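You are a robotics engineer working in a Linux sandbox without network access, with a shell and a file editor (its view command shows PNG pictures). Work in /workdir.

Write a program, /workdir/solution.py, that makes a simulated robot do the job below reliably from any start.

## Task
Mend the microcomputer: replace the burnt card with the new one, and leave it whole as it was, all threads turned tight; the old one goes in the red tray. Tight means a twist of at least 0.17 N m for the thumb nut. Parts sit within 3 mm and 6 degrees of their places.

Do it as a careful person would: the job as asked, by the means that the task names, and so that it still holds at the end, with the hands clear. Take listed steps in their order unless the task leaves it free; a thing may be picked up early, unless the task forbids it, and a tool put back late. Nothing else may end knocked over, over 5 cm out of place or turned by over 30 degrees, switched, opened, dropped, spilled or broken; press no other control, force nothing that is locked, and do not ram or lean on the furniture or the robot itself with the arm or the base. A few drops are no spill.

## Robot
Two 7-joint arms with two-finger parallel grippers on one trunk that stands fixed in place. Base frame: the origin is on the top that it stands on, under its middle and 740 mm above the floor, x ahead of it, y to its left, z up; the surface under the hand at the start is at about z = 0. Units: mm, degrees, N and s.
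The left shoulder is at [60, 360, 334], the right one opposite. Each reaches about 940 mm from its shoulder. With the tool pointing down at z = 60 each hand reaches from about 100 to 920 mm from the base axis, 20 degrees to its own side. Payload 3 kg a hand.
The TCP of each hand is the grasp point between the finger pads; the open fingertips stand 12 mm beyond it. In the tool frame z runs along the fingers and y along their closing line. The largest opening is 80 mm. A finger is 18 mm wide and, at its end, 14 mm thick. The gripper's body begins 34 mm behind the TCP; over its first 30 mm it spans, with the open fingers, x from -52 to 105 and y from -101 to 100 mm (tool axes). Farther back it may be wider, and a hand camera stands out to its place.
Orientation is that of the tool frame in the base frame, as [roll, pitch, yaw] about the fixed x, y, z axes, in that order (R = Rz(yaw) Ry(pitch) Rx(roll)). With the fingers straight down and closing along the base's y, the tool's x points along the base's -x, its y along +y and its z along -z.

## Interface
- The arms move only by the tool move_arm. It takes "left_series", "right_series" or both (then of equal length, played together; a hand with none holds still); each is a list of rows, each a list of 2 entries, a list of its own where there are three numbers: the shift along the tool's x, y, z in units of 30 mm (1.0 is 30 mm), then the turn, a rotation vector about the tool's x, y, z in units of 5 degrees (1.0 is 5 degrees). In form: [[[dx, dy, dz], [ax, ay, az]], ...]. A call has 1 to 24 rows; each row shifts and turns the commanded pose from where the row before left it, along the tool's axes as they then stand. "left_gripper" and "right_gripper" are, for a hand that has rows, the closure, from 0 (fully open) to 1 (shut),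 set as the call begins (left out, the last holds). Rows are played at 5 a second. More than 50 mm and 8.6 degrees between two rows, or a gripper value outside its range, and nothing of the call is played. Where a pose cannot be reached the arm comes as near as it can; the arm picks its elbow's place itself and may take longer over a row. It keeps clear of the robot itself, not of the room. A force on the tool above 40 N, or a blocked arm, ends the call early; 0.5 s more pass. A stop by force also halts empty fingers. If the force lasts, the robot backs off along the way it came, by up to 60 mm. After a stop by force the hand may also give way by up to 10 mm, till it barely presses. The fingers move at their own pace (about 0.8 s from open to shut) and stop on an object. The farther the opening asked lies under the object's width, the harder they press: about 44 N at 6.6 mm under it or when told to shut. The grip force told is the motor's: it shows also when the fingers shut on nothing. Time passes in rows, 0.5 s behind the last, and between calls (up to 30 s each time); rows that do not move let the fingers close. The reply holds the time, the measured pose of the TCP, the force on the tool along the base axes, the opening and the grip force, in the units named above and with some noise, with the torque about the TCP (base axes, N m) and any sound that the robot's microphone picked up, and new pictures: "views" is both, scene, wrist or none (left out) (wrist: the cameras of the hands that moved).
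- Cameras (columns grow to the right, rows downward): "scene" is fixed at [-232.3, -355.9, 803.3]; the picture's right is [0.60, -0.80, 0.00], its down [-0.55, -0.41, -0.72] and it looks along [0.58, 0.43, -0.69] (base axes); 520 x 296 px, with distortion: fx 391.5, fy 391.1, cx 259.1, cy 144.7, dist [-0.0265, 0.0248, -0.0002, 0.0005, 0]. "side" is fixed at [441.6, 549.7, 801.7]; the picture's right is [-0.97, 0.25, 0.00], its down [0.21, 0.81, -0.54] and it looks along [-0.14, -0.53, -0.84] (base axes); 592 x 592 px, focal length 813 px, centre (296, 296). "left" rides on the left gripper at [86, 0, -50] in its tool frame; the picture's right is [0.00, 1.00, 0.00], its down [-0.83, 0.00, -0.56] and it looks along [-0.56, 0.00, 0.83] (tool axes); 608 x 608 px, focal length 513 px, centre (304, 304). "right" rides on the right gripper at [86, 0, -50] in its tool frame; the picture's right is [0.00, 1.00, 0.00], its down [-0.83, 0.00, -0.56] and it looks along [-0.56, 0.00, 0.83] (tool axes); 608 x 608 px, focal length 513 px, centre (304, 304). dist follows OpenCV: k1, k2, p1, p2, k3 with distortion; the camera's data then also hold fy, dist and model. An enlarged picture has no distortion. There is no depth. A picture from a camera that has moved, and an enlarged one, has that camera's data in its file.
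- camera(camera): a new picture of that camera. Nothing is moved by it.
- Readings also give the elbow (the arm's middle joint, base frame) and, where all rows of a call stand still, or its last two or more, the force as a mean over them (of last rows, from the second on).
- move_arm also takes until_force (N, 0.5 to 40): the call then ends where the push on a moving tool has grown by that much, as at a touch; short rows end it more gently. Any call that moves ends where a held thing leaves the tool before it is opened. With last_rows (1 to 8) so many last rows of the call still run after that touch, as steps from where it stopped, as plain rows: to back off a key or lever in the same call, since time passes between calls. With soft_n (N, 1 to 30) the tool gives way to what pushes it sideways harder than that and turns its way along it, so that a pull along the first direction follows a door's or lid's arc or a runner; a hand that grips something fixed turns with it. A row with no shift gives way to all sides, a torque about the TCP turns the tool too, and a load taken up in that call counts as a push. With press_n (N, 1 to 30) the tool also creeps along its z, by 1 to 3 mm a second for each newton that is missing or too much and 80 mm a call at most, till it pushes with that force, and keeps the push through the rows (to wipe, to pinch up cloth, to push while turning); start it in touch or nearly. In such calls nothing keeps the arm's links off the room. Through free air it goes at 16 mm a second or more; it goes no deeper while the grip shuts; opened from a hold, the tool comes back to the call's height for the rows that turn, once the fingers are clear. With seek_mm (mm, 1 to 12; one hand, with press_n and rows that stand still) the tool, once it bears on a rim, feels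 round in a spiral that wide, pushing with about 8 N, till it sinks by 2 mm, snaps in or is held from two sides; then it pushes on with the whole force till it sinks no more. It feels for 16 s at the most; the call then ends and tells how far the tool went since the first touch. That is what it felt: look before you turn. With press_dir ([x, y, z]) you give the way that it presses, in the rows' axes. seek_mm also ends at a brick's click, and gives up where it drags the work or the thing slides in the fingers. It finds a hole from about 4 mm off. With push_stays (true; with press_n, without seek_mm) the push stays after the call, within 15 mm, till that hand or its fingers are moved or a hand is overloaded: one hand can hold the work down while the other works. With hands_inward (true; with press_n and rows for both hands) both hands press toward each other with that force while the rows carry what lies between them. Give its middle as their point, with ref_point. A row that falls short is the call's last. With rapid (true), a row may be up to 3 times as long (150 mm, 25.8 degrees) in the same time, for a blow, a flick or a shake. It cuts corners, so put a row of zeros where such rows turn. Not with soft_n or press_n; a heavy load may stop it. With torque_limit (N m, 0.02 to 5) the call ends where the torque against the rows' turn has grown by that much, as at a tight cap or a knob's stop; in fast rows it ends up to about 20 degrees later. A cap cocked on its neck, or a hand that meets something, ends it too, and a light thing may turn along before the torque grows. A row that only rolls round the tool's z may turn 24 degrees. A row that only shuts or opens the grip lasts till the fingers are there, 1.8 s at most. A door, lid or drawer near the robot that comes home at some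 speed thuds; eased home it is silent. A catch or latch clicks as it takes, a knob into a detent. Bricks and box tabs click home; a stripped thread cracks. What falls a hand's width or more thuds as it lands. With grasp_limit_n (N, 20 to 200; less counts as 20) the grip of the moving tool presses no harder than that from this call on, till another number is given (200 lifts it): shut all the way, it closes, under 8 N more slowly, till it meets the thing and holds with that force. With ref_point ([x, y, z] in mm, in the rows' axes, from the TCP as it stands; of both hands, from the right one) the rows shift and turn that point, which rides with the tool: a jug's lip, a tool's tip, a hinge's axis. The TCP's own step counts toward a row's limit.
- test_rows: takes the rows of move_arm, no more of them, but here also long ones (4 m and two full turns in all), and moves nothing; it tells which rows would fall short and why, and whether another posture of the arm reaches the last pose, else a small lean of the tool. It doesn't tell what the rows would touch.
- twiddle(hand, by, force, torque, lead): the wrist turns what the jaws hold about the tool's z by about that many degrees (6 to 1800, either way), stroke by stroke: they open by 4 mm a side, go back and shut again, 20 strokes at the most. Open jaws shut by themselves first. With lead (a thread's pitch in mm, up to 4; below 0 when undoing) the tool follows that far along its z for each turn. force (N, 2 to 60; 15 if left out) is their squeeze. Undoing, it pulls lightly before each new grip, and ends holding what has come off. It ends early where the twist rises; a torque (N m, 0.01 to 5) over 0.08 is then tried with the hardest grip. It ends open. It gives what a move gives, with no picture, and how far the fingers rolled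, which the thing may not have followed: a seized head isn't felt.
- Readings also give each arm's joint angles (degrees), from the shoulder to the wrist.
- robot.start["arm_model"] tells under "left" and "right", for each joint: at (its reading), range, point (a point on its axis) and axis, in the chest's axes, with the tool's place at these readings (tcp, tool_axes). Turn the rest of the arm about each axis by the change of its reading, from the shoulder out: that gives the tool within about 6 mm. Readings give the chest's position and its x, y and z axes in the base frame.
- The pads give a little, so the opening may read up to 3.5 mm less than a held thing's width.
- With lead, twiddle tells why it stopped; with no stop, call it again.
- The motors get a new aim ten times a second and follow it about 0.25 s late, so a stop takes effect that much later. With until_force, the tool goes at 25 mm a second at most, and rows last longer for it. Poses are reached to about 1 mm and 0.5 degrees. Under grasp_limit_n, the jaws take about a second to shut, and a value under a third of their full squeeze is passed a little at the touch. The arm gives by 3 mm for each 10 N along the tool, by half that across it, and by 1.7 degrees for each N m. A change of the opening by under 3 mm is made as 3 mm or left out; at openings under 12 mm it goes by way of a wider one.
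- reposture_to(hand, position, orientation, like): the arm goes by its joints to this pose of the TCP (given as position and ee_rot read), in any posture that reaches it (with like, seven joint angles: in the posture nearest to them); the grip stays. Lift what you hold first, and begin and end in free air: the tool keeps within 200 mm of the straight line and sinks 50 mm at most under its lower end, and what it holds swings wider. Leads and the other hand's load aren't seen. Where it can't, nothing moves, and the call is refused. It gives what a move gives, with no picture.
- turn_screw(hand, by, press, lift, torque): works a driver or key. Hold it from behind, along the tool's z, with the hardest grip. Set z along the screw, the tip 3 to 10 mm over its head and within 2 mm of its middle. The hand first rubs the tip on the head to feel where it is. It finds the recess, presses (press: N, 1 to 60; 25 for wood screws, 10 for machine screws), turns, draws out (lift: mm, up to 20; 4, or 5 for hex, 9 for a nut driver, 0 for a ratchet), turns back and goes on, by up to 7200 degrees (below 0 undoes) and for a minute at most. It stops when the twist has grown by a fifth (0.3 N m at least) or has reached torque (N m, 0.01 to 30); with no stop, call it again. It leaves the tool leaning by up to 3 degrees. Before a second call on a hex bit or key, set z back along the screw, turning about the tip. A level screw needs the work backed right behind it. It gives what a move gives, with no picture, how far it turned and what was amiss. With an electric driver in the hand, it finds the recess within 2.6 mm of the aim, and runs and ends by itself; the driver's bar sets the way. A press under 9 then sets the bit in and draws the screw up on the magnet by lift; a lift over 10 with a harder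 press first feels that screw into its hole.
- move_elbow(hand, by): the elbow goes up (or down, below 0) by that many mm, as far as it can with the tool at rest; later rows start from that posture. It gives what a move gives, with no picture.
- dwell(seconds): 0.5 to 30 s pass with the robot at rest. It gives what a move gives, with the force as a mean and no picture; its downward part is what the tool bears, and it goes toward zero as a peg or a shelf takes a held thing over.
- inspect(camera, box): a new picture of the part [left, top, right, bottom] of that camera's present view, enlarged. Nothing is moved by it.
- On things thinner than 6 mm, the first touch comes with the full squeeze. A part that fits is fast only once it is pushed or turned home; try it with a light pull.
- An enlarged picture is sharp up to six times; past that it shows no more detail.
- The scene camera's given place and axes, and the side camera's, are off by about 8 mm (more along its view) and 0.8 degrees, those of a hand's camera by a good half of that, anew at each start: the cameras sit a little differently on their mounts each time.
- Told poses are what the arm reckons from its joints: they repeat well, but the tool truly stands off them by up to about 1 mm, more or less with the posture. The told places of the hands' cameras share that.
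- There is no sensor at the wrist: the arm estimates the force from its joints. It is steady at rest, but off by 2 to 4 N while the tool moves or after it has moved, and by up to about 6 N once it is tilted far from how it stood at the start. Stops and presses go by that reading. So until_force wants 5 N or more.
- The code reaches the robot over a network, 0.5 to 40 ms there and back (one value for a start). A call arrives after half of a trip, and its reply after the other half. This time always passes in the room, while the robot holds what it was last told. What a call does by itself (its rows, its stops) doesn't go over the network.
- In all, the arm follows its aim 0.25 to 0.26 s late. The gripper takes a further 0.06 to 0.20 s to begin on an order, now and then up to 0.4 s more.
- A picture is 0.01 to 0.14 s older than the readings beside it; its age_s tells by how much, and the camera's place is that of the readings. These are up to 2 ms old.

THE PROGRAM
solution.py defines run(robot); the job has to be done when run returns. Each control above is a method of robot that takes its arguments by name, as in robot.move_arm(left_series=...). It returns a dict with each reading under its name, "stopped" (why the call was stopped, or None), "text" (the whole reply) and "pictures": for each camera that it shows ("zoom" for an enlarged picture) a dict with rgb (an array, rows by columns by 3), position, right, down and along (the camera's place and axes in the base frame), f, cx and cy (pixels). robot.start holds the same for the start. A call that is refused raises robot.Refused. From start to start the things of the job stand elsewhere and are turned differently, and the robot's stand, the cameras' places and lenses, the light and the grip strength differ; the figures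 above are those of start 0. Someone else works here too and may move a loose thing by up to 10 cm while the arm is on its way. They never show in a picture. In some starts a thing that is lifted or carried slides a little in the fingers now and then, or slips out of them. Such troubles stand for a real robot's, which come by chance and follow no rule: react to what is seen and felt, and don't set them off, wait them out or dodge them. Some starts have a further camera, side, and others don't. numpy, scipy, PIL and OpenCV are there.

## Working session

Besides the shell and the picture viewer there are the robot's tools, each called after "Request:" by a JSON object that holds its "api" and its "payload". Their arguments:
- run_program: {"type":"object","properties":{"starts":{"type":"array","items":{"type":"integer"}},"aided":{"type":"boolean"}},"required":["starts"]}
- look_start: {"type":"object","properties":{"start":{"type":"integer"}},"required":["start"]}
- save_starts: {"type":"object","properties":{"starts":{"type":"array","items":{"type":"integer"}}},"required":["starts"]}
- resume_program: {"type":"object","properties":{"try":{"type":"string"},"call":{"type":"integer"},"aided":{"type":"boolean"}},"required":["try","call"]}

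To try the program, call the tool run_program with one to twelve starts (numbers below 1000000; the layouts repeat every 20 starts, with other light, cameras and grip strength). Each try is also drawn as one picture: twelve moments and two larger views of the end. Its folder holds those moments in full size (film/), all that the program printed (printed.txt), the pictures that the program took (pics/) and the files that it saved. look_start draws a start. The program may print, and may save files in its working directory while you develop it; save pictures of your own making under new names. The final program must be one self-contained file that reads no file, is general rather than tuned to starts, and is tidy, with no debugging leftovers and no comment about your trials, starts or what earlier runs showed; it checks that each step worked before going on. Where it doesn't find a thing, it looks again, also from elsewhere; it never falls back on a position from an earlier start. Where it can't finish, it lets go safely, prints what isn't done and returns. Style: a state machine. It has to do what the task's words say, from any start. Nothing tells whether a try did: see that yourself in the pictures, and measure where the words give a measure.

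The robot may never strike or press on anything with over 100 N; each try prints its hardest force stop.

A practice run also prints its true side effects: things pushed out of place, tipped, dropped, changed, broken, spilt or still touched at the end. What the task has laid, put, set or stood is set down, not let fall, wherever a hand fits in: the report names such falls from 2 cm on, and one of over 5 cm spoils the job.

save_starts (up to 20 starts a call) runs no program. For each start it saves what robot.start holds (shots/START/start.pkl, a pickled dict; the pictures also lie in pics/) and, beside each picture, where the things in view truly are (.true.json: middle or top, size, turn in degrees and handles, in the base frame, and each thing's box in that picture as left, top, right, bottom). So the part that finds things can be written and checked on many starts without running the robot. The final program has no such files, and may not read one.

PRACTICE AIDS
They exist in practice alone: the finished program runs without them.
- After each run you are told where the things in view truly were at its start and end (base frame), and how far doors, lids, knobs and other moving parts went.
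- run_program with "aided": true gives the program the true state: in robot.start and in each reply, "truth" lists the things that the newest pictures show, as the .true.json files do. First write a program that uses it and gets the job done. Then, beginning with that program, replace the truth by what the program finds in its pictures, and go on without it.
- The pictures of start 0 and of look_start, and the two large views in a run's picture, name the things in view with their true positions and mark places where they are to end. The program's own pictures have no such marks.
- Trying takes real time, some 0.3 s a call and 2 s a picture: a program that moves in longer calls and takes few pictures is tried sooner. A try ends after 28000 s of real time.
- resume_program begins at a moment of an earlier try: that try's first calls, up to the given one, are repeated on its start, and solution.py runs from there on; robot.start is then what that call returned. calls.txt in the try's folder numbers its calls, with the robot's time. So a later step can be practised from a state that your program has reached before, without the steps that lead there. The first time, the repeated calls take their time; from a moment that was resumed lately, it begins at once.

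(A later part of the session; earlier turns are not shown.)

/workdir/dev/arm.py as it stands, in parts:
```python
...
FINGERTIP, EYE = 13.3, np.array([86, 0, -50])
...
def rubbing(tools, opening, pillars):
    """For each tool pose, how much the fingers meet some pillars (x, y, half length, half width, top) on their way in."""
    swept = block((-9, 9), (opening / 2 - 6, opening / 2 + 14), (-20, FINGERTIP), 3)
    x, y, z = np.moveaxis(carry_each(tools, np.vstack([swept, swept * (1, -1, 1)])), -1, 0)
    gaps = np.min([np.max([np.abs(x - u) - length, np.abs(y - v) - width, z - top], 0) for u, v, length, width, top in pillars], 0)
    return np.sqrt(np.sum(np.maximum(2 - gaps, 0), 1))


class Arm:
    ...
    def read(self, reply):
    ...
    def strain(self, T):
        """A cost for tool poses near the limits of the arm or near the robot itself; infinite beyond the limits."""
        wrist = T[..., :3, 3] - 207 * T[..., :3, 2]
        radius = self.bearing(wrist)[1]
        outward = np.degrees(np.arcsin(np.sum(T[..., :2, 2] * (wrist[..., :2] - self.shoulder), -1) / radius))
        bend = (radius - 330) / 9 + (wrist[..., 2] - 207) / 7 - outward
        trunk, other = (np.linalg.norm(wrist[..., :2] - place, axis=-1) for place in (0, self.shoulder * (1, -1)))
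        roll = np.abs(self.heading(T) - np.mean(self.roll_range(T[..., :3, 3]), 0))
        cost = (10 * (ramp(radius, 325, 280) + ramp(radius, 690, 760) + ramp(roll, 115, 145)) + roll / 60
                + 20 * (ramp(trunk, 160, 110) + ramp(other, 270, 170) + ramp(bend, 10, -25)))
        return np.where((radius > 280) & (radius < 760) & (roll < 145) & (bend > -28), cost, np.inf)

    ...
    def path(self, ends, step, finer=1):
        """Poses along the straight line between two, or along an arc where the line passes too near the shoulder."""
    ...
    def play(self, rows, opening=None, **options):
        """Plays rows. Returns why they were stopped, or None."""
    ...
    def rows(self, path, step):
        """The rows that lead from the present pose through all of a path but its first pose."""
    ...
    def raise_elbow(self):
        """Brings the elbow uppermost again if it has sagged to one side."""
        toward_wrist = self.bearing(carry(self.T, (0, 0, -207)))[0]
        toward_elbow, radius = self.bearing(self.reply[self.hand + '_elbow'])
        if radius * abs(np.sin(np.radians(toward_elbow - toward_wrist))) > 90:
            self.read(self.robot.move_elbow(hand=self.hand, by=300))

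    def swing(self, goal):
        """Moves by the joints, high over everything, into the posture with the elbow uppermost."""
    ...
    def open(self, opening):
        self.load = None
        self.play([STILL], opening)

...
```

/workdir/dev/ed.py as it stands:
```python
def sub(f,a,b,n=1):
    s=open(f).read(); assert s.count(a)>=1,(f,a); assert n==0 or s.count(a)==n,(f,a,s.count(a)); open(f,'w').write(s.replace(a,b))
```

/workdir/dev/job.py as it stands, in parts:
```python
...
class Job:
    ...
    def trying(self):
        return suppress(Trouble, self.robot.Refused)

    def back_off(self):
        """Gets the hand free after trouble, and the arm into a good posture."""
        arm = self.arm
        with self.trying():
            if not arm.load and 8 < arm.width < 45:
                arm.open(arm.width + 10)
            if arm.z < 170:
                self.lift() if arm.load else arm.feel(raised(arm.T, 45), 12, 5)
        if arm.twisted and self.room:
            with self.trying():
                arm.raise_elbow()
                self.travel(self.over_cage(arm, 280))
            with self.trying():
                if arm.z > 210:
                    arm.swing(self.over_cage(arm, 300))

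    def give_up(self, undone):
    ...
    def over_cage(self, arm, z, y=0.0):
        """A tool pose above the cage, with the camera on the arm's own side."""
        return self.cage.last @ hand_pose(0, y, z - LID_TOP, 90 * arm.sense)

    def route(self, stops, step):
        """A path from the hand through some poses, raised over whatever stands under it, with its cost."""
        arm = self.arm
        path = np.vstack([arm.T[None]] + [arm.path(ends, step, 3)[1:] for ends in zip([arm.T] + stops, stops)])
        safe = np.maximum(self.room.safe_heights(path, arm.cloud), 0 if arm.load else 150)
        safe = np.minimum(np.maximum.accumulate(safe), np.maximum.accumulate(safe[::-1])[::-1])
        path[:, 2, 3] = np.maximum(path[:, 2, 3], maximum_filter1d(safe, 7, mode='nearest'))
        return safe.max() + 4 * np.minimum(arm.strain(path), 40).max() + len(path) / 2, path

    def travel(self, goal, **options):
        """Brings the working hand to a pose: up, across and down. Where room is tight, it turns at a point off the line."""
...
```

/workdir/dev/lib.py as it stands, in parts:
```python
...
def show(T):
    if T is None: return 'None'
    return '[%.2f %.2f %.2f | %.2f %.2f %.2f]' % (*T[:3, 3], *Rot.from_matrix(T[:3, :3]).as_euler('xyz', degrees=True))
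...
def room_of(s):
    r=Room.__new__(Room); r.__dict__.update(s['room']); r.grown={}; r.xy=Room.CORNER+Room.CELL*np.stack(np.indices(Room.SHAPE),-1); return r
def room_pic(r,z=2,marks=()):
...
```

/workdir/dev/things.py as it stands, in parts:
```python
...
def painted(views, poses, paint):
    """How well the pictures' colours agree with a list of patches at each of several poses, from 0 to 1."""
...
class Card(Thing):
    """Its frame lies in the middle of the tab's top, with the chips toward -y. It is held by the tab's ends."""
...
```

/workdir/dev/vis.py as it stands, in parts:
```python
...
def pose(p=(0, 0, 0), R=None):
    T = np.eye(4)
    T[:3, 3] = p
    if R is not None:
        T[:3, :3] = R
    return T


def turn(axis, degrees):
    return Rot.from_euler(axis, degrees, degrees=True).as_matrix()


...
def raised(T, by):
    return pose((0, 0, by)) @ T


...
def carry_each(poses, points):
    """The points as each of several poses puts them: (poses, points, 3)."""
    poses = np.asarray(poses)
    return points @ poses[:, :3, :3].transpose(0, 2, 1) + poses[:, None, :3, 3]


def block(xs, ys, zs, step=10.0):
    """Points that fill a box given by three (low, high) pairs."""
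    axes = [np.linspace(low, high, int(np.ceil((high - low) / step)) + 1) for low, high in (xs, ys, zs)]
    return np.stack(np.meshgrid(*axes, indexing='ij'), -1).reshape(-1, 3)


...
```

```bash
cd /workdir/dev; cat dbg.py h_cards.py h_drop.py lib.py sm.py pe.py pm.py; cat lq.sh lg.sh py
```

```text
import pickle as _pickle, time as _time, zlib as _zlib, base64 as _b64, traceback as _tb
_LOG = open('log.txt', 'w', buffering=1)
_N = [0]
TRUE = {}
BLOB = None
np.set_printoptions(precision=2, suppress=True, linewidth=200)


def note(*a):
    print(*a, file=_LOG)


def show(T):
    if T is None: return 'None'
    return '[%.2f %.2f %.2f | %.2f %.2f %.2f]' % (*T[:3, 3], *Rot.from_matrix(T[:3, :3]).as_euler('xyz', degrees=True))


def absorb(r):
    if 'truth' in r:
        TRUE.clear()
    for t in r.get('truth', []):
        TRUE.setdefault(t['name'], []).append(t)


def compare(thing, T=None):
    T = thing.T if T is None else T
    name, mid = {'cage': ('card cage', (0, 0, -47)), 'lid': ('cage lid', (0, 0, 10.5)), 'red tray': ('red tray', (0, 0, 4)),
                 'burnt card': ('burnt card', (0, 0, -35)), 'new card': ('new card', (0, 0, -35))}.get(thing.name, ('thumb nut', (0, 0, -8.5)))
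    p = carry(T, mid)
    ts = sorted(TRUE.get(name, []), key=lambda t: np.linalg.norm(np.array(t.get('centre', t.get('top'))) - p))
    if ts:
        t = ts[0]
        note('    TRUE', thing.name, p.round(1), 'err', (p - t.get('centre', t.get('top'))).round(1), 'yaw %.1f/%s tilt %.1f/%s' % (yaw_of(T), t.get('yaw'), tilt_of(T), t.get('tilt')))
    else:
        note('    AT', thing.name, p.round(1), 'yaw %.1f tilt %.1f' % (yaw_of(T), tilt_of(T)))


def trace(arm):
    r, h = arm.reply, arm.hand
    extra = [l for l in r['text'].split('\n') if l.strip() and not l.startswith(('left_', 'right_', 'chest', 't:')) and 'allow a turn' not in l]
    import sys
    f = sys._getframe(2); names = []
    while f and f.f_code.co_name != 'run' and len(names) < 3:
        if f.f_code.co_name not in ('play', 'follow', 'go_along', '<listcomp>', '<genexpr>'): names.append(f.f_code.co_name)
        f = f.f_back
    note('  #%d t%.1f %s %s p[%.1f %.1f %.1f] y%.1f F%s T%s w%.1f q%s' % (_N[0], r['t'], h[0].upper(), '<'.join(names), *arm.T[:3, 3], arm.heading(arm.T),
         r[h + '_wrist_force'], r[h + '_ft_torque'][2], arm.width, [int(q) for q in r[h + '_joint angles']]), ' | '.join(extra)[:400])


class Counted:
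    def __init__(s, robot):
        s._r = robot; s.start = robot.start; s.Refused = robot.Refused
    def __getattr__(s, k):
        if k.startswith('_'): raise AttributeError(k)
        f = getattr(s._r, k)
        def g(**kw):
            _N[0] += 1
            r = f(**kw)
            absorb(r)
            if k in ('camera', 'inspect'): note('  #%d picture' % _N[0], kw)
            return r
        return g


def _plain(o, skip):
    return {k: v for k, v in o.__dict__.items() if k not in skip}


def _things(job):
    return {t.name: t for t in (job.cage, job.lid, job.tray, job.old, job.new, *job.nuts)}


def mark(job, state):
    note('STATE', state, 'call', _N[0])
    d = {'state': state, 'call': _N[0], 'arm': job.arm.hand,
         'job': _plain(job, ('robot', 'left', 'right', 'arm', 'room', 'cage', 'lid', 'tray', 'old', 'new', 'nuts', 'states', 'usual')),
         'room': job.room and _plain(job.room, ('grown', 'xy')),
         'things': {n: _plain(t, ('model', 'twin')) for n, t in _things(job).items()},
         'arms': {a.hand: dict(_plain(a, ('robot', 'reply', 'load')), load=a.load and a.load.name) for a in (job.left, job.right)}}
    open('state_%04d.bin' % _N[0], 'wb').write(_zlib.compress(_pickle.dumps(d)))


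def restore(job, d):
    job.__dict__.update(d['job']); job.arm = getattr(job, d['arm'])
    if d['room']:
        job.room = Room.__new__(Room); job.room.__dict__.update(d['room']); job.room.grown = {}
        job.room.xy = Room.CORNER + Room.CELL * np.stack(np.indices(Room.SHAPE), -1)
    things = _things(job)
    for n, t in things.items(): t.__dict__.update(d['things'][n])
    for h, a in d['arms'].items():
        getattr(job, h).__dict__.update(a); getattr(job, h).load = things.get(a['load'])


def develop(robot, Job):
    try:
        if BLOB:
            d, robot.start = _pickle.loads(_b64.b64decode(BLOB))
            d = _pickle.loads(_zlib.decompress(d))
            job = Job(robot); restore(job, d); _N[0] = d['call']
            if 'hook' in globals(): hook(job)
            job.run(d['state'])
        else:
            job = Job(robot)
            if 'hook' in globals(): hook(job)
            job.run()
    except Exception as e:
        note(_tb.format_exc()); print('CRASH', repr(e))
    note('END')
def hook(job):
    rng = np.random.default_rng(int(abs(job.robot.start['left_position'][0] * 10) + job.robot.start['pictures']['left']['rgb'].sum() % 9973) if 'pictures' in job.robot.start else 1)
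    left = {'new card': 4, 'burnt card': 2}
    Job.PATIENCE = 25
    for k in list(job.states)[list(job.states).index('put the lid on'):-1]: del job.states[k]
    plain = Arm.play
    import sys
    def play(self, rows, opening=None, **options):
        f = sys._getframe(1); names = []
        while f: names.append(f.f_code.co_name); f = f.f_back
        names = [n for n in names if n not in ('play', 'follow', 'go_along', 'go')]
        if self.load and left.get(self.load.name) and len(rows) > 2 and names[0] == 'travel' and names[1] in ('insert', 'scrap'):
            T, near = self.T, []
            for k, (s, r) in enumerate(rows):
                T = T @ pose(30 * np.array(s), Rot.from_rotvec(5 * np.array(r), degrees=True).as_matrix())
                p = carry(inv(job.cage.last) @ T @ self.hold, (0, 0, -35))
                if abs(p[0]) < 85 and abs(p[1]) < 125: near.append(k + 1)
            if near:
                left[self.load.name] -= 1
                k = int(rng.choice(near))
                stopped = plain(self, rows[:k], opening, **options)
                if stopped: return stopped
                note('SABOTAGE', self.load.name, show(self.T @ self.hold), 'in cage', show(inv(job.cage.last) @ self.T @ self.hold))
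                plain(self, [STILL], self.width + 6)
                plain(self, [STILL], 0)
        return plain(self, rows, opening, **options)
    Arm.play = play
def hook(job):
    rng = np.random.default_rng(int(abs(job.robot.start['left_position'][0] * 10) + job.robot.start['pictures']['left']['rgb'].sum() % 9973) if 'pictures' in job.robot.start else 1)
    left = [2]
    plain = Arm.play
    def play(self, rows, opening=None, **options):
        moving = self.load and len(rows) > 2 and 'press_n' not in options and np.abs(np.array(rows)[:, 0]).sum() > 0.6
        if moving and left[0] and rng.random() < (0.07 if 'until_force' not in options else 0.03):
            left[0] -= 1
            k = int(rng.integers(1, len(rows)))
            stopped = plain(self, rows[:k], opening, **options)
            if stopped: return stopped
            note('SABOTAGE', self.load.name, show(self.T @ self.hold))
            plain(self, [STILL], self.width + 6)
            plain(self, [STILL], 0)
        return plain(self, rows, opening, **options)
    Arm.play = play
import glob,pickle,time
from pio import load
from mont import mont
src=''.join(open('/workdir/dev/'+f).read() for f in open('/workdir/dev/parts').read().split())
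def trace(*a):pass
def note(*a):print(*a)
def compare(*a):pass
exec(compile(src,'parts','exec'))
np.set_printoptions(precision=2,suppress=True,linewidth=200)
def show(T):
    if T is None: return 'None'
    return '[%.2f %.2f %.2f | %.2f %.2f %.2f]' % (*T[:3, 3], *Rot.from_matrix(T[:3, :3]).as_euler('xyz', degrees=True))
class FakeRobot:
    start=pickle.load(open('/workdir/shots/0/start.pkl','rb'))
def pics(d,h): return [f for f in sorted(glob.glob(f'/workdir/runs/{d}/pics/*_{h}.png')) if '/000_' not in f]
import zlib
def state(d,tag='a'): return pickle.loads(zlib.decompress(open(f'/workdir/runs/{d}/state_{tag}.bin','rb').read()))
exec(open('/workdir/dev/tools.py').read().replace('from vis import *','').split('def cal005')[0])
CAM=pose((86,0,-50),Rot.from_matrix(np.array([[0,1,0],[-0.829,0,-0.559],[-0.559,0,0.829]]).T).as_matrix())
def tool_of(v): return v.told@inv(CAM)
def VF(f,m=None,w=80):
    v=View(load(f),m,[]); v.tool=tool_of(v)
    v.screens=[(FINGER, v.tool @ pose(R=turn('z', side)) @ pose((0, w / 2, 0))) for side in (0, 180)]
    return v
def V(d,n,h,m,w=80): return VF(f'/workdir/runs/{d}/pics/{n:03d}_{h}.png',m,w)
import re
def picfile(d,n):
    calls=[int(m.group(1)) for m in re.finditer(r'#(\d+) picture',open(f'/workdir/runs/{d}/log.txt').read())]
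    files=sorted((f for f in glob.glob(f'/workdir/runs/{d}/pics/*.png') if '/000_' not in f),key=lambda f:int(f.split('/')[-1].split('_')[0]))
    files=files[len(files)-len(calls):] if len(files)>len(calls) else files
    return files[calls.index(n)]
def st(d,n=None):
    fs=sorted(glob.glob(f'/workdir/runs/{d}/state_*.bin'))
    if n is not None: fs=[f for f in fs if int(f[-8:-4])<=n] or fs[:1]
    return pickle.loads(zlib.decompress(open(fs[-1],'rb').read()))
def VC(d,n,w=None):
    f=picfile(d,n); h='left' if 'left' in f else 'right'
    if w is None:
        w=80
        for m in re.finditer(r'#(\d+) t\S+ ([LR]) .*? w([\d.]+) q',open(f'/workdir/runs/{d}/log.txt').read()):
            if int(m.group(1))<n and m.group(2)==h[0].upper(): w=float(m.group(3))
    return VF(f,st(d)['arms'][h]['mount'],w)
def room_of(s):
    r=Room.__new__(Room); r.__dict__.update(s['room']); r.grown={}; r.xy=Room.CORNER+Room.CELL*np.stack(np.indices(Room.SHAPE),-1); return r
def room_pic(r,z=2,marks=()):
    H=np.max([r.fixed,*r.things.values()],0)
    im=cv2.applyColorMap(np.uint8(np.clip(H/300,0,1)**.5*255),cv2.COLORMAP_JET); im[H==0]=255
    im=cv2.resize(im[::-1,::-1],None,fx=z,fy=z,interpolation=cv2.INTER_NEAREST)
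    f=lambda x,y:(int((Room.SHAPE[1]-1-(y-Room.CORNER[1])/4+.5)*z),int((Room.SHAPE[0]-1-(x-Room.CORNER[0])/4+.5)*z))
    for y,c in((360,(0,160,0)),(-360,(160,0,160))):
        for rr in(300,745): cv2.circle(im,f(60,y),int(rr/4*z),c,1)
    for p in marks: cv2.circle(im,f(*p[:2]),3,(0,0,0),-1)
    return im
def note(*a):pass
def ex(thing,d,calls,place,last=None,pic=False):
    views=[VC(d,n) for n in calls]; t=time.time()
    thing.last=last if last is not None else pose()
    v,T=thing.identify(views,None if place is None else np.array(place,float))
    print(d,calls,'t %.1f  %.2f'%(time.time()-t,v),show(T),'tilt %.0f'%tilt_of(T) if T is not None else '')
    return [overlay(v,thing.model_at(T),T,box='auto') for v in views] if pic else T
import sys,re
for d in sys.argv[1:]:
    print('==',d); n=0; last=None; cnt=0; out=[]; want=0
    for l in open(f'/workdir/runs/{d}/log.txt'):
        m=re.match(r'  #(\d+)',l)
        if m: n=int(m.group(1))
        if l.startswith('SABOTAGE'): out.append('#%d DROP %s'%(n,re.sub(r'\.\d\d','',l[9:].split('[')[0]+l.split('in cage')[-1].strip()))); want=1
        elif l.startswith('TROUBLE') and 'slipped' not in l or (l.startswith('TROUBLE') and not want):
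            t=re.sub(r'^.*? (the (fingers|left hand|right hand)|there is|something|the \w+ \w+ (is|does|has|cannot|slipped))',r'\1',l.strip()[8:])
            if out and out[-1].split(' ',1)[1].split(' x')[0]==t: 
                a=out[-1].split(' x'); out[-1]=a[0]+' x%d'%(int(a[1])+1 if len(a)>1 else 2)
            else: out.append('#%d %s'%(n,t))
        elif want and 'TRUE' in l and 'card' in l: out.append('#%d   -> %s'%(n,l.strip()[5:])); want=0
    print('\n'.join(out[:14]))
import sys,re
from lib import *
# pe.py run:call ... -> the first picture at/after each call
fs=[]
for a in sys.argv[1:]:
    d,n=a.split(':'); d=d if '_' in d else '%s_start%s'%tuple(d.split('/'))
    calls=[int(m.group(1)) for m in re.finditer(r'#(\d+) picture',open(f'/workdir/runs/{d}/log.txt').read())]
    c=min((c for c in calls if c>=int(n)),default=calls[-1])
    im=cv2.imread(picfile(d,c)); cv2.putText(im,'%s #%d'%(d[-2:],c),(4,26),0,0.9,(0,255,255),2); fs.append(im)
mont(fs,'/tmp/m.png',4 if len(fs)>6 or len(fs)==4 else 3,420 if len(fs)>6 else 500)
import sys,re,glob
from mont import mont
d=sys.argv[1]
calls=[int(m.group(1)) for m in re.finditer(r'#(\d+) picture',open(f'/workdir/runs/{d}/log.txt').read())]
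files=sorted((f for f in glob.glob(f'/workdir/runs/{d}/pics/*.png') if '/000_' not in f),key=lambda f:int(f.split('/')[-1].split('_')[0]))
files=files[len(files)-len(calls):] if len(files)>len(calls) else files
ns=[int(x) for x in sys.argv[2:]]
mont([files[calls.index(n)] for n in ns],'/tmp/m.png',min(4,len(ns)) if len(ns)!=6 else 3,608 if len(ns)<=3 else 450,False)
#!/bin/bash
# lg.sh run from to [width]  : compact log between call numbers
awk -v a=${2:-0} -v b=${3:-99999} '{ if (match($0,/^  #[0-9]+/)) n=substr($0,4,RLENGTH-3)+0; if (n>=a && n<=b) print }' /workdir/runs/$1/log.txt | grep -v ' picture ' | sed -e 's/ q\[[^]]*\]//' -e 's/stopped in row [0-9]* ([a-z]* hand): //' -e 's/the force on the tool changed by as much as was asked[^|]*/TOUCH/' -e 's/the torque grew by the amount asked[^|]*/TORQUE/' -e 's/stops so far: [0-9]*, the hardest at [0-9]* N//' -e 's/^ *//' -e 's/\.00\b//g' | grep -v -E "refit|TRUE (cage|lid|.* nut)|in hand" | cut -c1-${4:-150}
#!/bin/bash
# lg.sh run from to [width]  : compact log between call numbers
awk -v a=${2:-0} -v b=${3:-99999} '{ if (match($0,/^  #[0-9]+/)) n=substr($0,4,RLENGTH-3)+0; if (n>=a && n<=b) print }' /workdir/runs/$1/log.txt | grep -v ' picture ' | sed -e 's/ q\[[^]]*\]//' -e 's/stopped in row [0-9]* ([a-z]* hand): //' -e 's/the force on the tool changed by as much as was asked[^|]*/TOUCH/' -e 's/the torque grew by the amount asked[^|]*/TORQUE/' -e 's/stops so far: [0-9]*, the hardest at [0-9]* N//' -e 's/^ *//' -e 's/\.00\b//g' | cut -c1-${4:-150}
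#!/bin/bash
cd /workdir/dev; rm -f /tmp/m.png; { echo 'from lib import *'; cat; } > /workdir/dev/_t.py; python _t.py "$@"
```

```bash
cd /workdir/dev; grep -n -E "STATE|TROUBLE" /workdir/runs/019_start75/log.txt | head -24; awk '/STATE put the lid aside/{f=1} f' /workdir/runs/019_start75/log.txt | grep -E "^  #|TROUBLE|STATE|spot|grip" | grep -v picture | sed -e 's/F\[[^]]*\] T[^ ]* //' | cut -c1-250 | head -60
```

```text
3:STATE survey the bench call 0
38:STATE undo the right nut call 20
102:STATE put the right nut aside call 67
114:STATE put the right nut aside call 74
116:STATE undo the left nut call 74
199:STATE put the left nut aside call 136
211:STATE put the left nut aside call 143
213:STATE put the lid aside call 143
251:STATE put the lid aside call 165
253:STATE pull the burnt card call 165
258:TROUBLE pull the burnt card the left hand did not get where it was sent
264:STATE pull the burnt card call 172
268:TROUBLE pull the burnt card the left hand did not get where it was sent
273:STATE pull the burnt card call 177
277:TROUBLE pull the burnt card the left hand did not get where it was sent
282:STATE pull the burnt card call 182
286:TROUBLE pull the burnt card the left hand did not get where it was sent
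291:STATE pull the burnt card call 187
295:TROUBLE pull the burnt card the left hand did not get where it was sent
300:STATE pull the burnt card call 192
304:TROUBLE pull the burnt card the left hand did not get where it was sent
309:STATE pull the burnt card call 197
384:STATE lay the burnt card in the tray call 224
392:TROUBLE lay the burnt card in the tray the burnt card slipped out of the fingers
STATE put the lid aside call 143
    grip left 0.4 [180.59 -10.43 120.00 | 180.00 0.00 89.98]
    grip left 0.4 [180.59 -10.43 120.00 | 180.00 0.00 89.98]
  #144 t267.5 R go<rise<travel p[211.3 163.9 149.9] y210.1 w35.6 q[44, 17, 29, 127, -13, 37, -126] 
  #145 t271.1 R travel<withdraw<use p[178.4 -9.9 360.2] y89.4 w35.6 q[43, -36, 25, 146, 15, 68, -31] 
  #146 t272.0 R raise_elbow<travel<withdraw p[178.5 -9.6 359.9] y89.7 w35.6 q[48, -35, 20, 146, 11, 67, -28] right hand out of reach, approached as far as the arm can: row 1
  #147 t274.3 R swing<stand_by<withdraw p[440.3 -360.7 399.8] y-0.1 w35.6 q[0, -32, 0, 139, 0, 72, 0] 
  #148 t277.6 R swing<stand_by<withdraw p[111.2 -947.8 399.8] y-85.1 w35.6 q[-86, 5, 1, 101, 0, 72, 0] 
  #149 t280.8 L swing<use<take p[440.0 359.5 400.3] y0.2 w35.8 q[0, -32, 0, 140, 0, 72, 0] 
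  #150 t283.5 L swing<use<take p[180.6 -10.0 359.9] y-90.1 w35.8 q[71, -29, 0, 143, 0, 65, -18] 
  #151 t285.3 L travel<take<park p[181.3 -10.1 164.9] y-90.0 w35.8 q[69, -8, 2, 157, 0, 30, -18] 
  #153 t286.6 L go<grasp<take p[180.9 -8.5 154.5] y-90.0 w35.8 q[69, -7, 2, 158, 0, 28, -18] 
  #154 t288.4 L feel<grasp<take p[180.7 -8.8 125.7] y-90.4 w35.8 q[69, -1, 2, 158, 0, 23, -18] 
  #155 t289.7 L feel<grasp<take p[181.3 -8.5 119.9] y-90.1 w35.8 q[68, 0, 2, 158, 0, 22, -18] 
  #156 t290.9 L shut<grasp<take p[181.3 -8.5 119.8] y-90.1 w13.8 q[68, 0, 2, 158, 0, 22, -18] 
  #157 t292.8 L feel<lift<take p[181.8 -8.5 135.9] y-90.1 w13.8 q[68, -3, 3, 158, 0, 25, -18] 
    spot [420.00 340.00 0.00 | 0.00 0.00 -75.00]
  #158 t293.9 L go<rise<travel p[181.6 -8.3 149.9] y-90.1 w13.8 q[68, -6, 3, 158, 0, 27, -18] 
  #159 t299.4 L travel<touch_bench<put_down p[383.9 297.0 239.8] y-75.3 w13.8 q[36, -35, -28, 163, -20, 50, -48] 
  #160 t301.8 L travel<touch_bench<put_down p[419.4 340.1 45.0] y-74.8 w13.8 q[35, 14, -22, 159, 37, 9, -99] 
  #161 t303.1 L feel<lower<touch_bench p[420.9 340.1 27.0] y-75.2 w13.8 q[29, 18, -15, 157, 44, 6, -104] 
  #162 t305.9 L feel<lower<touch_bench p[419.9 339.2 17.6] y-75.2 w13.8 q[25, 20, -11, 156, 47, 5, -107] stopped in row 11 (left hand): the force on the tool changed by as much as was asked; the commanded pose now lies on the row's line, as far along
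  #163 t306.8 L open<release<put_down p[419.9 339.1 17.5] y-75.3 w33.8 q[25, 20, -11, 156, 47, 5, -107] 
  #164 t308.2 L go<release<put_down p[419.4 339.4 62.9] y-75.3 w33.8 q[41, 10, -30, 161, 27, 11, -91] 
STATE put the lid aside call 165
    grip left 2.8 [420.60 338.57 17.27 | 180.00 0.00 104.70]
STATE pull the burnt card call 165
  #166 t310.2 L go<rise<travel p[419.4 339.9 149.6] y-75.1 w33.8 q[43, -14, -44, 162, -20, 29, -57] 
  #167 t314.4 L travel<views_of<locate p[292.7 251.7 150.6] y-75.5 w80.0 q[-31, -98, 85, 173, 86, 99, -100] left hand out of reach, approached as far as the arm can: row 6 (row 6: joint 2, 4 at its end (1 is at the shoulder); short by 32.0 mm and 0.0
  #168 t315.3 L travel<views_of<locate p[298.9 257.1 150.5] y-75.4 w80.0 q[-34, -98, 85, 173, 86, 98, -102] left hand out of reach, approached as far as the arm can: row 1 (row 1: the arm would meet the robot's body; short by 22.0 mm and 0.0 degrees)
TROUBLE pull the burnt card the left hand did not get where it was sent
  #169 t318.1 L feel<back_off p[298.3 256.2 195.7] y-75.4 w80.0 q[-31, -82, 69, 172, 68, 85, -99] 
  #170 t319.2 L raise_elbow<back_off p[298.9 256.5 195.3] y-75.4 w80.0 q[-24, -67, 61, 173, 59, 70, -93] left hand out of reach, approached as far as the arm can: row 1
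  #171 t322.0 L travel<back_off p[187.1 27.4 270.8] y-90.0 w80.0 q[-5, -77, 65, 151, 61, 90, -70] left hand out of reach, approached as far as the arm can: row 11 (row 11: the arm would meet the robot's body; short by 6.0 mm and 0.0 degrees)
  #172 t334.3 L travel<back_off p[298.1 256.7 194.0] y-75.3 w80.0 q[-31, -81, 68, 172, 68, 84, -99] 
STATE pull the burnt card call 172
  #173 t336.6 L travel<views_of<locate p[183.1 49.1 178.1] y-75.2 w80.0 q[-2, -79, 79, 160, 76, 84, -58] left hand out of reach, approached as far as the arm can: row 8 (row 8: the arm would meet the robot's body; short by 32.0 mm and 0.0 degrees)
  #174 t346.9 L travel<views_of<locate p[298.6 256.8 195.6] y-75.2 w80.0 q[-27, -73, 65, 172, 63, 77, -96] 
TROUBLE pull the burnt card the left hand did not get where it was sent
  #175 t347.8 L raise_elbow<back_off p[298.4 256.9 195.3] y-75.2 w80.0 q[-23, -67, 61, 173, 59, 70, -93] left hand out of reach, approached as far as the arm can: row 1
  #176 t350.6 L travel<back_off p[186.5 29.0 271.2] y-90.2 w80.0 q[-6, -79, 64, 151, 62, 91, -71] left hand out of reach, approached as far as the arm can: row 11 (row 11: the arm would meet the robot's body; short by 7.0 mm and 0.0 degrees)
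  #177 t362.8 L travel<back_off p[297.9 257.7 196.4] y-75.4 w80.0 q[-30, -80, 68, 172, 67, 83, -99] 
STATE pull the burnt card call 177
  #178 t365.6 L travel<views_of<locate p[193.4 112.4 179.3] y-77.9 w80.0 q[2, -98, 79, 173, 87, 97, -68] left hand out of reach, approached as far as the arm can: row 10 (row 10: joint 2, 4 at its end (1 is at the shoulder); short by 1.0 mm and 5.0 d
  #179 t375.1 L travel<views_of<locate p[297.2 257.8 196.8] y-75.2 w80.0 q[-27, -75, 65, 173, 64, 78, -96] 
TROUBLE pull the burnt card the left hand did not get where it was sent
  #180 t376.0 L raise_elbow<back_off p[297.3 257.8 196.8] y-75.2 w80.0 q[-24, -70, 62, 173, 61, 73, -94] left hand out of reach, approached as far as the arm can: row 1
  #181 t379.0 L travel<back_off p[185.2 19.1 273.9] y-90.1 w80.0 q[-5, -74, 64, 150, 60, 88, -68] left hand out of reach, approached as far as the arm can: row 12 (row 12: the arm would meet the robot's body; short by 30.0 mm and 0.0 degrees)
  #182 t391.6 L travel<back_off p[297.1 257.7 196.3] y-75.3 w80.0 q[-30, -81, 68, 172, 67, 84, -98] 
STATE pull the burnt card call 182
  #183 t394.1 L travel<views_of<locate p[192.3 112.7 179.5] y-77.8 w80.0 q[3, -98, 79, 173, 87, 96, -67] left hand out of reach, approached as far as the arm can: row 9 (row 9: joint 2, 4 at its end (1 is at the shoulder); short by 1.0 mm and 5.0 deg
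  #184 t403.0 L travel<views_of<locate p[297.3 257.6 195.5] y-75.1 w80.0 q[-28, -75, 66, 173, 64, 79, -96] 
TROUBLE pull the burnt card the left hand did not get where it was sent
  #185 t403.9 L raise_elbow<back_off p[297.3 257.5 195.4] y-75.1 w80.0 q[-25, -70, 63, 173, 61, 73, -94] left hand out of reach, approached as far as the arm can: row 1
  #186 t406.7 L travel<back_off p[185.5 28.2 271.8] y-90.1 w80.0 q[-5, -78, 64, 151, 62, 91, -70] left hand out of reach, approached as far as the arm can: row 11 (row 11: the arm would meet the robot's body; short by 6.0 mm and 0.0 degrees)
  #187 t419.0 L travel<back_off p[297.8 257.3 194.7] y-75.1 w80.0 q[-31, -83, 69, 172, 69, 86, -99] 
STATE pull the burnt card call 187
  #188 t420.2 L travel<views_of<locate p[274.1 236.1 191.4] y-75.1 w80.0 q[-27, -98, 74, 173, 75, 100, -96] left hand out of reach, approached as far as the arm can: row 2 (row 2: joint 2, 4 at its end (1 is at the shoulder); short by 26.0 mm and 0.0
  #189 t422.0 L travel<views_of<locate p[297.5 257.5 194.4] y-75.1 w80.0 q[-34, -90, 71, 172, 72, 93, -102] 
TROUBLE pull the burnt card the left hand did not get where it was sent
```

```bash
cd /workdir/dev; grep -n -B1 -A1 "routes" /workdir/runs/019_start75/log.txt | cut -c1-220 | head -24; ./py <<'EOF'
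s=st('019_start75',165); r=room_of(s)
cv2.imwrite('/tmp/m.png',room_pic(r,3,[(420,340),(292,251)]))
print(show(s['things']['red tray']['last']))
EOF
```

```text
235-    spot [420.00 340.00 0.00 | 0.00 0.00 -75.00]
236:    routes [379. 384. 361. 494. 494. 421. 384. 384. 384. 385. 405. 545. 546. 544. 385. 387. 388.]
237-  #158 t293.9 L go<rise<travel p[181.6 -8.3 149.9] y-90.1 F[-0.7, -0.2, -0.1] T-0.24 w13.8 q[68, -6, 3, 158, 0, 27, -18] 
--
253-STATE pull the burnt card call 165
254:    routes [379. 390. 397. 450. 550. 396. 391. 391. 391. 392. 403. 375. 452. 407. 392. 393. 393.]
255-  #166 t310.2 L go<rise<travel p[419.4 339.9 149.6] y-75.1 F[0.9, -0.5, -0.8] T-0.07 w33.8 q[43, -14, -44, 162, -20, 29, -57] 
--
260-  #170 t319.2 L raise_elbow<back_off p[298.9 256.5 195.3] y-75.4 F[-0.4, -1.7, -0.6] T0.02 w80.0 q[-24, -67, 61, 173, 59, 70, -93] left hand out of reach, approached as far as the arm can: row 1
261:    routes [410. 436. 415. 328. 328. 415. 407. 430. 434. 532. 423. 532. 532. 532. 416. 433. 480.]
262-  #171 t322.0 L travel<back_off p[187.1 27.4 270.8] y-90.0 F[-0.3, -0.7, 0.6] T-0.18 w80.0 q[-5, -77, 65, 151, 61, 90, -70] left hand out of reach, approached as far as the arm can: row 11 (row 11: the arm would meet
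--
264-STATE pull the burnt card call 172
265:    routes [431. 460. 445. 428. 438. 397. 438. 444. 445. 517. 451. 545. 511. 545. 438. 447. 488.]
266-  #173 t336.6 L travel<views_of<locate p[183.1 49.1 178.1] y-75.2 F[0.9, -0.1, 0.2] T-0.05 w80.0 q[-2, -79, 79, 160, 76, 84, -58] left hand out of reach, approached as far as the arm can: row 8 (row 8: the arm would 
--
269-  #175 t347.8 L raise_elbow<back_off p[298.4 256.9 195.3] y-75.2 F[0.1, -2.1, 0.9] T0.05 w80.0 q[-23, -67, 61, 173, 59, 70, -93] left hand out of reach, approached as far as the arm can: row 1
270:    routes [410. 437. 415. 328. 328. 407. 407. 430. 434. 532. 423. 532. 532. 532. 416. 433. 480.]
271-  #176 t350.6 L travel<back_off p[186.5 29.0 271.2] y-90.2 F[-0.3, -0.3, 0.4] T-0.01 w80.0 q[-6, -79, 64, 151, 62, 91, -71] left hand out of reach, approached as far as the arm can: row 11 (row 11: the arm would meet
--
273-STATE pull the burnt card call 177
274:    routes [415. 437. 422. 414. 512. 512. 422. 437. 437. 488. 437. 538. 539. 538. 422. 439. 472.]
275-  #178 t365.6 L travel<views_of<locate p[193.4 112.4 179.3] y-77.9 F[-0.2, 0.0, 0.9] T0.11 w80.0 q[2, -98, 79, 173, 87, 97, -68] left hand out of reach, approached as far as the arm can: row 10 (row 10: joint 2, 4 at
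--
[144.75 -197.95 0.00 | 0.00 0.00 21.38]
```

View /tmp/m.png

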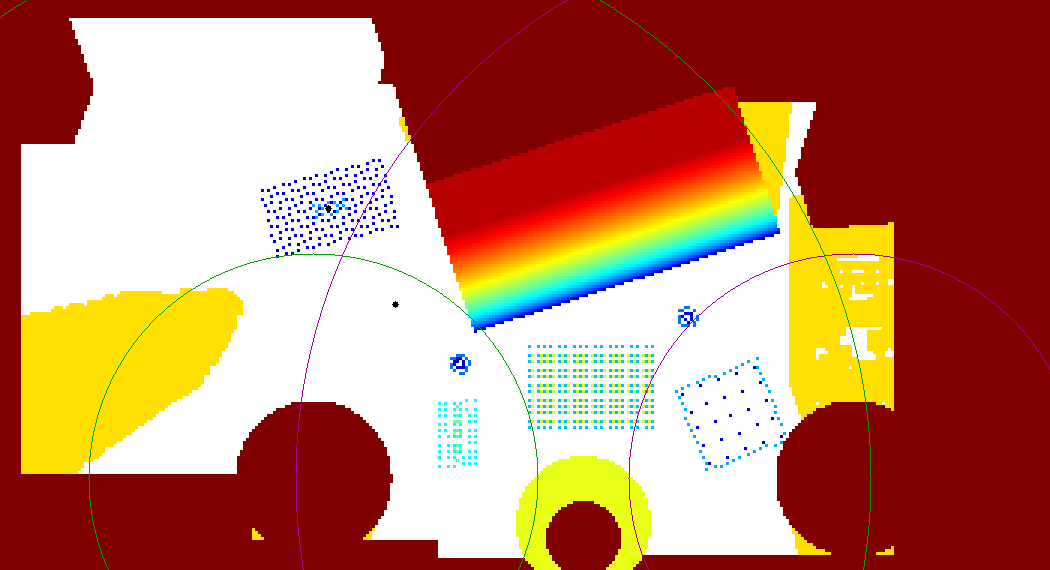

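```bash
cd /workdir/dev; ls /workdir/runs | grep 019; python sm.py $(ls /workdir/runs | grep '^019_start[0-9]*$') | cut -c1-130
```

```text
019_start71
019_start73
019_start74
019_start75
019_start76
019_start77
019_start78
019_start79
019_start80
019_start82
019_start87
019_start89
== 019_start71
#139 the left nut slipped out of the fingers x2
#216 DROP burnt card [11 -42 94 | -13 -0 -10]
#250   -> burnt card [280.3 -70.7  72.5] err [-2.7 -4.7 11.5] yaw -3.7/-90.0 tilt 21.2/8
#261 DROP burnt card [7 -79 93 | -23 2 2]
#267   -> burnt card [ 378.2 -116.7   13.1] err [ 2.2 -1.7 -2.9] yaw 13.3/-167.0 tilt 90.7/90
== 019_start73
#180 DROP burnt card [31 -85 76 | -24 -0 -11]
#186   -> burnt card [ 251.2 -123.1   18.1] err [-1.8  0.9  0.1] yaw -98.7/-4.0 tilt 107.9/108
#227 DROP new card [9 123 35 | 0 -0 12]
#250   -> new card [303.3 151.9  18.8] err [ 0.3 -0.1 -1.2] yaw 1.0/-89.0 tilt 56.8/57
#257 the fingers missed the new card x5
#326 the new card is not where it was
#348 the fingers missed the new card x18
== 019_start74
#180 DROP burnt card [27 -78 94 | -22 -0 -6]
#186   -> burnt card [ 251.5 -135.1    6.1] err [-0.5 -0.1  1.1] yaw 90.6/180.0 tilt 88.7/90
#193 the fingers missed the burnt card x12
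#344 something was in the way of the left hand
#349 the left hand did not get where it was sent
#355 something was in the way of the left hand
#363 the fingers missed the burnt card x4
#426 the red tray is not where it was
#475 DROP new card [-60 108 81 | 0 -0 -26]
#481   -> new card [169.2  82.1  44.9] err [-0.8  0.1 -1.1] yaw 41.9/-43.0 tilt 27.5/28
#481 there is no way to take the new card x24
== 019_start75
#168 the left hand did not get where it was sent x6
#226 DROP burnt card [-17 -58 94 | 14 -0 -57]
#251   -> burnt card [ 92.8 -47.4  15.4] err [0.8 0.6 0.4] yaw -98.9/-9.0 tilt 107.3/108
#251 the tray there is no way to take the burnt card x24
== 019_start76
#182 DROP burnt card [28 -92 67 | -27 -0 -15]
#188   -> burnt card [332.3 -22.3  15.4] err [ 0.3 -0.3 -0.6] yaw 4.0/-87.0 tilt 65.0/64
#199 DROP burnt card [48 -91 16 | -72 -1 -0]
#214   -> burnt card [377.7  -4.6   3.9] err [-0.3 -0.6 -1.1] yaw -8.3/81.0 tilt 90.8/90
#214 the tray there is no way to take the burnt card x23
== 019_start77
#180 DROP burnt card [45 -94 62 | -27 -0 -15]
#186   -> burnt card [292.3 -71.8  14.8] err [-0.7  0.2 -0.2] yaw 20.2/-70.0 tilt 64.9/65
#197 DROP burnt card [56 -101 11 | -31 -0 16]
#220   -> burnt card [236.2 -86.3   4.1] err [-0.8 -0.3 -0.9] yaw 58.9/150.0 tilt 90.1/90
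#223 the burnt card is not where it was
#235 the fingers missed the burnt card x18
#481 the burnt card is not where it was
#493 the fingers missed the burnt card x3
== 019_start78
#183 DROP burnt card [25 -99 43 | -29 -0 -19]
#190   -> burnt card [261.1 -60.2  18.8] err [ 0.1  0.8 -0.2] yaw 27.0/-63.0 tilt 64.5/65
#203 something was in the way of the burnt card x10
#296 DROP new card [-0 12 85 | 0 -0 -0]
#302   -> new card [237.1 104.2  60.3] err [ 0.1 -0.8 -1.7] yaw 1.6/-88.0 tilt 5.4/5
#314 DROP new card [2 14 81 | -0 0 0]
#320   -> new card [234.5  97.   60.7] err [ 0.5 -0.  -0.3] yaw 2.6/-87.0 tilt 8.7/8
#323 the new card is not where it was
#343 the fingers missed the new card
#370 the new card is caught x2
#411 the new card is not where it was
#436 the new card is caught x12
#907 the new card is not where it was
#936 the new card is caught x5
== 019_start79
#182 DROP burnt card [-13 -30 95 | -7 0 4]
#188   -> burnt card [127.3  83.7   4.8] err [-0.7 -0.3 -0.2] yaw -3.8/85.0 tilt 90.0/90
#188 the tray there is no way to take the burnt card x24
== 019_start80
#182 DROP burnt card [-19 -101 43 | -30 -0 18]
#189   -> burnt card [ 244.9 -169.5   18.9] err [-0.1 -0.5 -0.1] yaw 10.6/-80.0 tilt 64.7/65
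#229 DROP new card [0 14 85 | 0 -0 0]
#235   -> new card [277.9   4.9  65.5] err [-0.1  0.9 -1.5] yaw -179.8/-90.0 tilt 0.0/0
#265 the new card slipped out of the fingers
#268 the right hand did not get where it was sent
#308 the new card is not where it was
#322 the right hand did not get where it was sent x21
== 019_start82
#181 DROP burnt card [-25 -53 81 | 11 -0 -4]
#187   -> burnt card [81.5 49.8  5. ] err [ 1.5 -0.2  0. ] yaw 73.6/164.0 tilt 89.8/90
#187 the tray there is no way to take the burnt card x24
== 019_start87
#182 DROP burnt card [-0 -0 82 | -3 0 -3]
#223   -> burnt card [275.  106.4  54.1] err [ 1.   8.4 -8.9] yaw 15.7/-75.0 tilt 8.3/18
#235 DROP burnt card [-24 -73 87 | -34 0 20]
#250   -> burnt card [270.4 -29.   18.5] err [ 0.4 -1.   0.5] yaw 4.6/-85.0 tilt 59.2/59
#291 DROP new card [-61 32 82 | 0 0 -6]
#364 the left hand did not get where it was sent x2
#541 the new card cannot be found x2
#673 the right hand did not get where it was sent x2
#806 the new card cannot be found x2
#945 the right hand did not get where it was sent
#1042 the new card cannot be found x6
#1599 the right hand did not get where it was sent
#1690 the new card cannot be found x2
#1832 the right hand did not get where it was sent
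== 019_start89
#182 DROP burnt card [-2 -8 81 | -3 -0 2]
#189   -> burnt card [176.4  53.4  66.3] err [-0.6 -0.6  0.3] yaw -38.0/-114.0 tilt 39.1/39
#201 the fingers missed the burnt card
#238 DROP burnt card [57 -78 68 | 29 -27 -38]
#256   -> burnt card [ 273.7 -167.     2.8] err [-0.3 -0.  -0.2] yaw 63.4/-27.0 tilt 86.0/86
#256 the tray there is no way to take the burnt card x22
```

```bash
cd /workdir/dev; ./py <<'EOF'
from ed import sub
# 1. routes and posture recovery
sub('job.py','''        return safe.max() + 4 * np.minimum(arm.strain(path), 40).max() + len(path) / 2, path
''','''        strain = np.minimum(arm.strain(path), 100)
        return safe.max() + 6 * (strain.max() + strain.mean()) + len(path) / 2, path
''')
sub('job.py','''        if arm.twisted and self.room:
            with self.trying():
                arm.raise_elbow()
                self.travel(self.over_cage(arm, 280))
            with self.trying():
                if arm.z > 210:
                    arm.swing(self.over_cage(arm, 300))
''','''        with self.trying():
            if arm.twisted and self.room:
                arm.raise_elbow()
                for goal in (raised(arm.T, 320 - arm.z), self.over_cage(arm, 320)):
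                    if arm.z < 290:
                        arm.play(arm.rows(arm.path((arm.T, goal), 20), 20), until_force=9)
                if arm.z > 240:
                    arm.swing(self.over_cage(arm, 320))
''')
sub('arm.py','(roll < 145) & (bend > -28), cost','(roll < 145) & (bend > -28) & (other > 210), cost')
# 2. rubbing
sub('arm.py','''    """For each tool pose, how much the fingers meet some pillars (x, y, half length, half width, top) on their way in."""
    swept = block((-9, 9), (opening / 2 - 6, opening / 2 + 14), (-20, FINGERTIP), 3)
    x, y, z = np.moveaxis(carry_each(tools, np.vstack([swept, swept * (1, -1, 1)])), -1, 0)
''','''    """For each tool pose, how much the fingers meet or pinch some pillars (x, y, half length, half width, top)."""
    swept = block((-9, 9), (-opening / 2 - 14, opening / 2 + 14), (-20, FINGERTIP - 1), 4)
    x, y, z = np.moveaxis(carry_each(tools, swept), -1, 0)
''')
EOF
grep -h -A3 "feel<lift<pull" /workdir/runs/018_start*/log.txt | grep "feel<lift<pull" | cut -c1-200 | head -12
./py <<'EOF'
import os
for d in sorted(os.listdir('/workdir/runs')):
    if not re.fullmatch(r'01[78]_start\d+',d): continue
    L=open(f'/workdir/runs/{d}/log.txt').read().split('\n'); n=None; out=[]
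    for i,l in enumerate(L):
        m=re.match(r'  #(\d+) picture',l)
        if m: n=int(m.group(1))
        m=re.match(r'    hold \[(.*)\|(.*)\] lean',l)
        if m and 'new card' in L[i+1]:
            h=pose([float(x) for x in m.group(1).split()],Rot.from_euler('xyz',[float(x) for x in m.group(2).split()],degrees=True).as_matrix())
            v=VC(d,n); p=painted([v],v.tool@np.array([h,h@pose(R=turn('z',180))]),Card.paint)
            out.append('%+d:%.2f/%.2f'%(np.sign(h[0,1]),*p))
    print(d,*out)
EOF
```

```text
  #179 t340.0 L feel<lift<pull p[279.4 100.5 149.3] y-90.4 F[-1.1, 1.4, -2.0] T0.03 w34.9 q[61, -4, -5, 152, -17, 54, -21] heard: pop
  #178 t325.5 L feel<lift<pull p[278.5 106.3 147.6] y-89.4 F[-0.6, -0.7, -0.8] T0.01 w35.2 q[46, -15, 8, 171, 44, 15, -77] heard: pop
  #195 t359.7 L feel<lift<pull p[229.3 0.6 148.8] y-90.0 F[-1.4, -0.1, -3.3] T-0.12 w35.1 q[99, 6, -31, 140, -6, 58, -17] heard: pop
  #176 t321.5 L feel<lift<pull p[279.1 -0.4 148.8] y-89.9 F[-0.1, 1.7, -0.7] T0.13 w35.0 q[83, 8, -20, 136, -9, 58, -20] heard: pop
  #176 t329.7 L feel<lift<pull p[230.5 0.7 148.7] y-90.0 F[0.3, -0.2, -0.2] T0.11 w34.9 q[70, 5, -2, 139, -10, 59, -14] heard: pop
  #195 t353.4 L feel<lift<pull p[280.9 -0.7 148.5] y-89.6 F[-0.8, -0.3, -0.6] T-0.46 w34.9 q[64, 8, -2, 135, -12, 59, -18] heard: pop
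  #177 t321.2 L feel<lift<pull p[228.4 -44.3 147.8] y-89.8 F[0.0, 0.1, -0.9] T-0.13 w34.8 q[79, 0, -8, 156, 26, 10, -45] heard: pop
  #212 t384.9 L feel<lift<pull p[278.7 99.1 149.3] y-90.4 F[-0.7, -0.2, -0.5] T-0.07 w35.0 q[62, -4, -6, 152, -17, 54, -21] head pan, tilt: [-9.4, 69.9] | heard: pop
  #177 t317.5 L feel<lift<pull p[280.3 -0.3 118.8] y-89.7 F[0.7, -0.9, -0.7] T-0.02 w35.3 q[71, 12, -9, 136, -11, 54, -19] heard: pop
  #178 t318.9 L feel<lift<pull p[280.3 -0.3 118.7] y-89.7 F[0.7, -0.9, -0.3] T-0.02 w41.0 q[71, 12, -9, 136, -11, 54, -19] 
  #179 t320.0 L feel<lift<pull p[280.3 -0.3 118.7] y-89.7 F[0.7, -0.9, -0.3] T-0.01 w0.0 q[71, 12, -9, 136, -11, 54, -19] 
  #179 t332.6 L feel<lift<pull p[231.1 50.0 149.4] y-90.5 F[0.8, 1.8, -1.5] T0.1 w35.1 q[70, -1, -4, 148, -12, 56, -15] heard: pop
017_start42 -1:0.86/0.23 -1:0.85/0.22
017_start47 -1:0.87/0.25 -1:0.87/0.25
017_start49 -1:0.85/0.23 -1:0.86/0.23
017_start55 +1:0.90/0.24 +1:0.75/0.59 +1:0.87/0.49 +1:0.88/0.43 +1:0.88/0.43 +1:0.90/0.24 +1:0.90/0.24
017_start56
017_start61 -1:0.86/0.24 -1:0.86/0.24 -1:0.86/0.24
018_start56 -1:0.86/0.24 -1:0.86/0.24
018_start62 -1:0.86/0.24 -1:0.86/0.24
018_start63 -1:0.86/0.23 -1:0.86/0.23
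018_start64 -1:0.86/0.23 -1:0.86/0.23
018_start65 -1:0.86/0.25 -1:0.85/0.24 -1:0.86/0.59 -1:0.86/0.24
018_start66 -1:0.86/0.24 -1:0.86/0.24
018_start68 -1:0.86/0.23 -1:0.86/0.23
018_start70 -1:0.86/0.23 -1:0.86/0.23
018_start71 -1:0.85/0.42
018_start72 -1:0.86/0.23 -1:0.85/0.23
```

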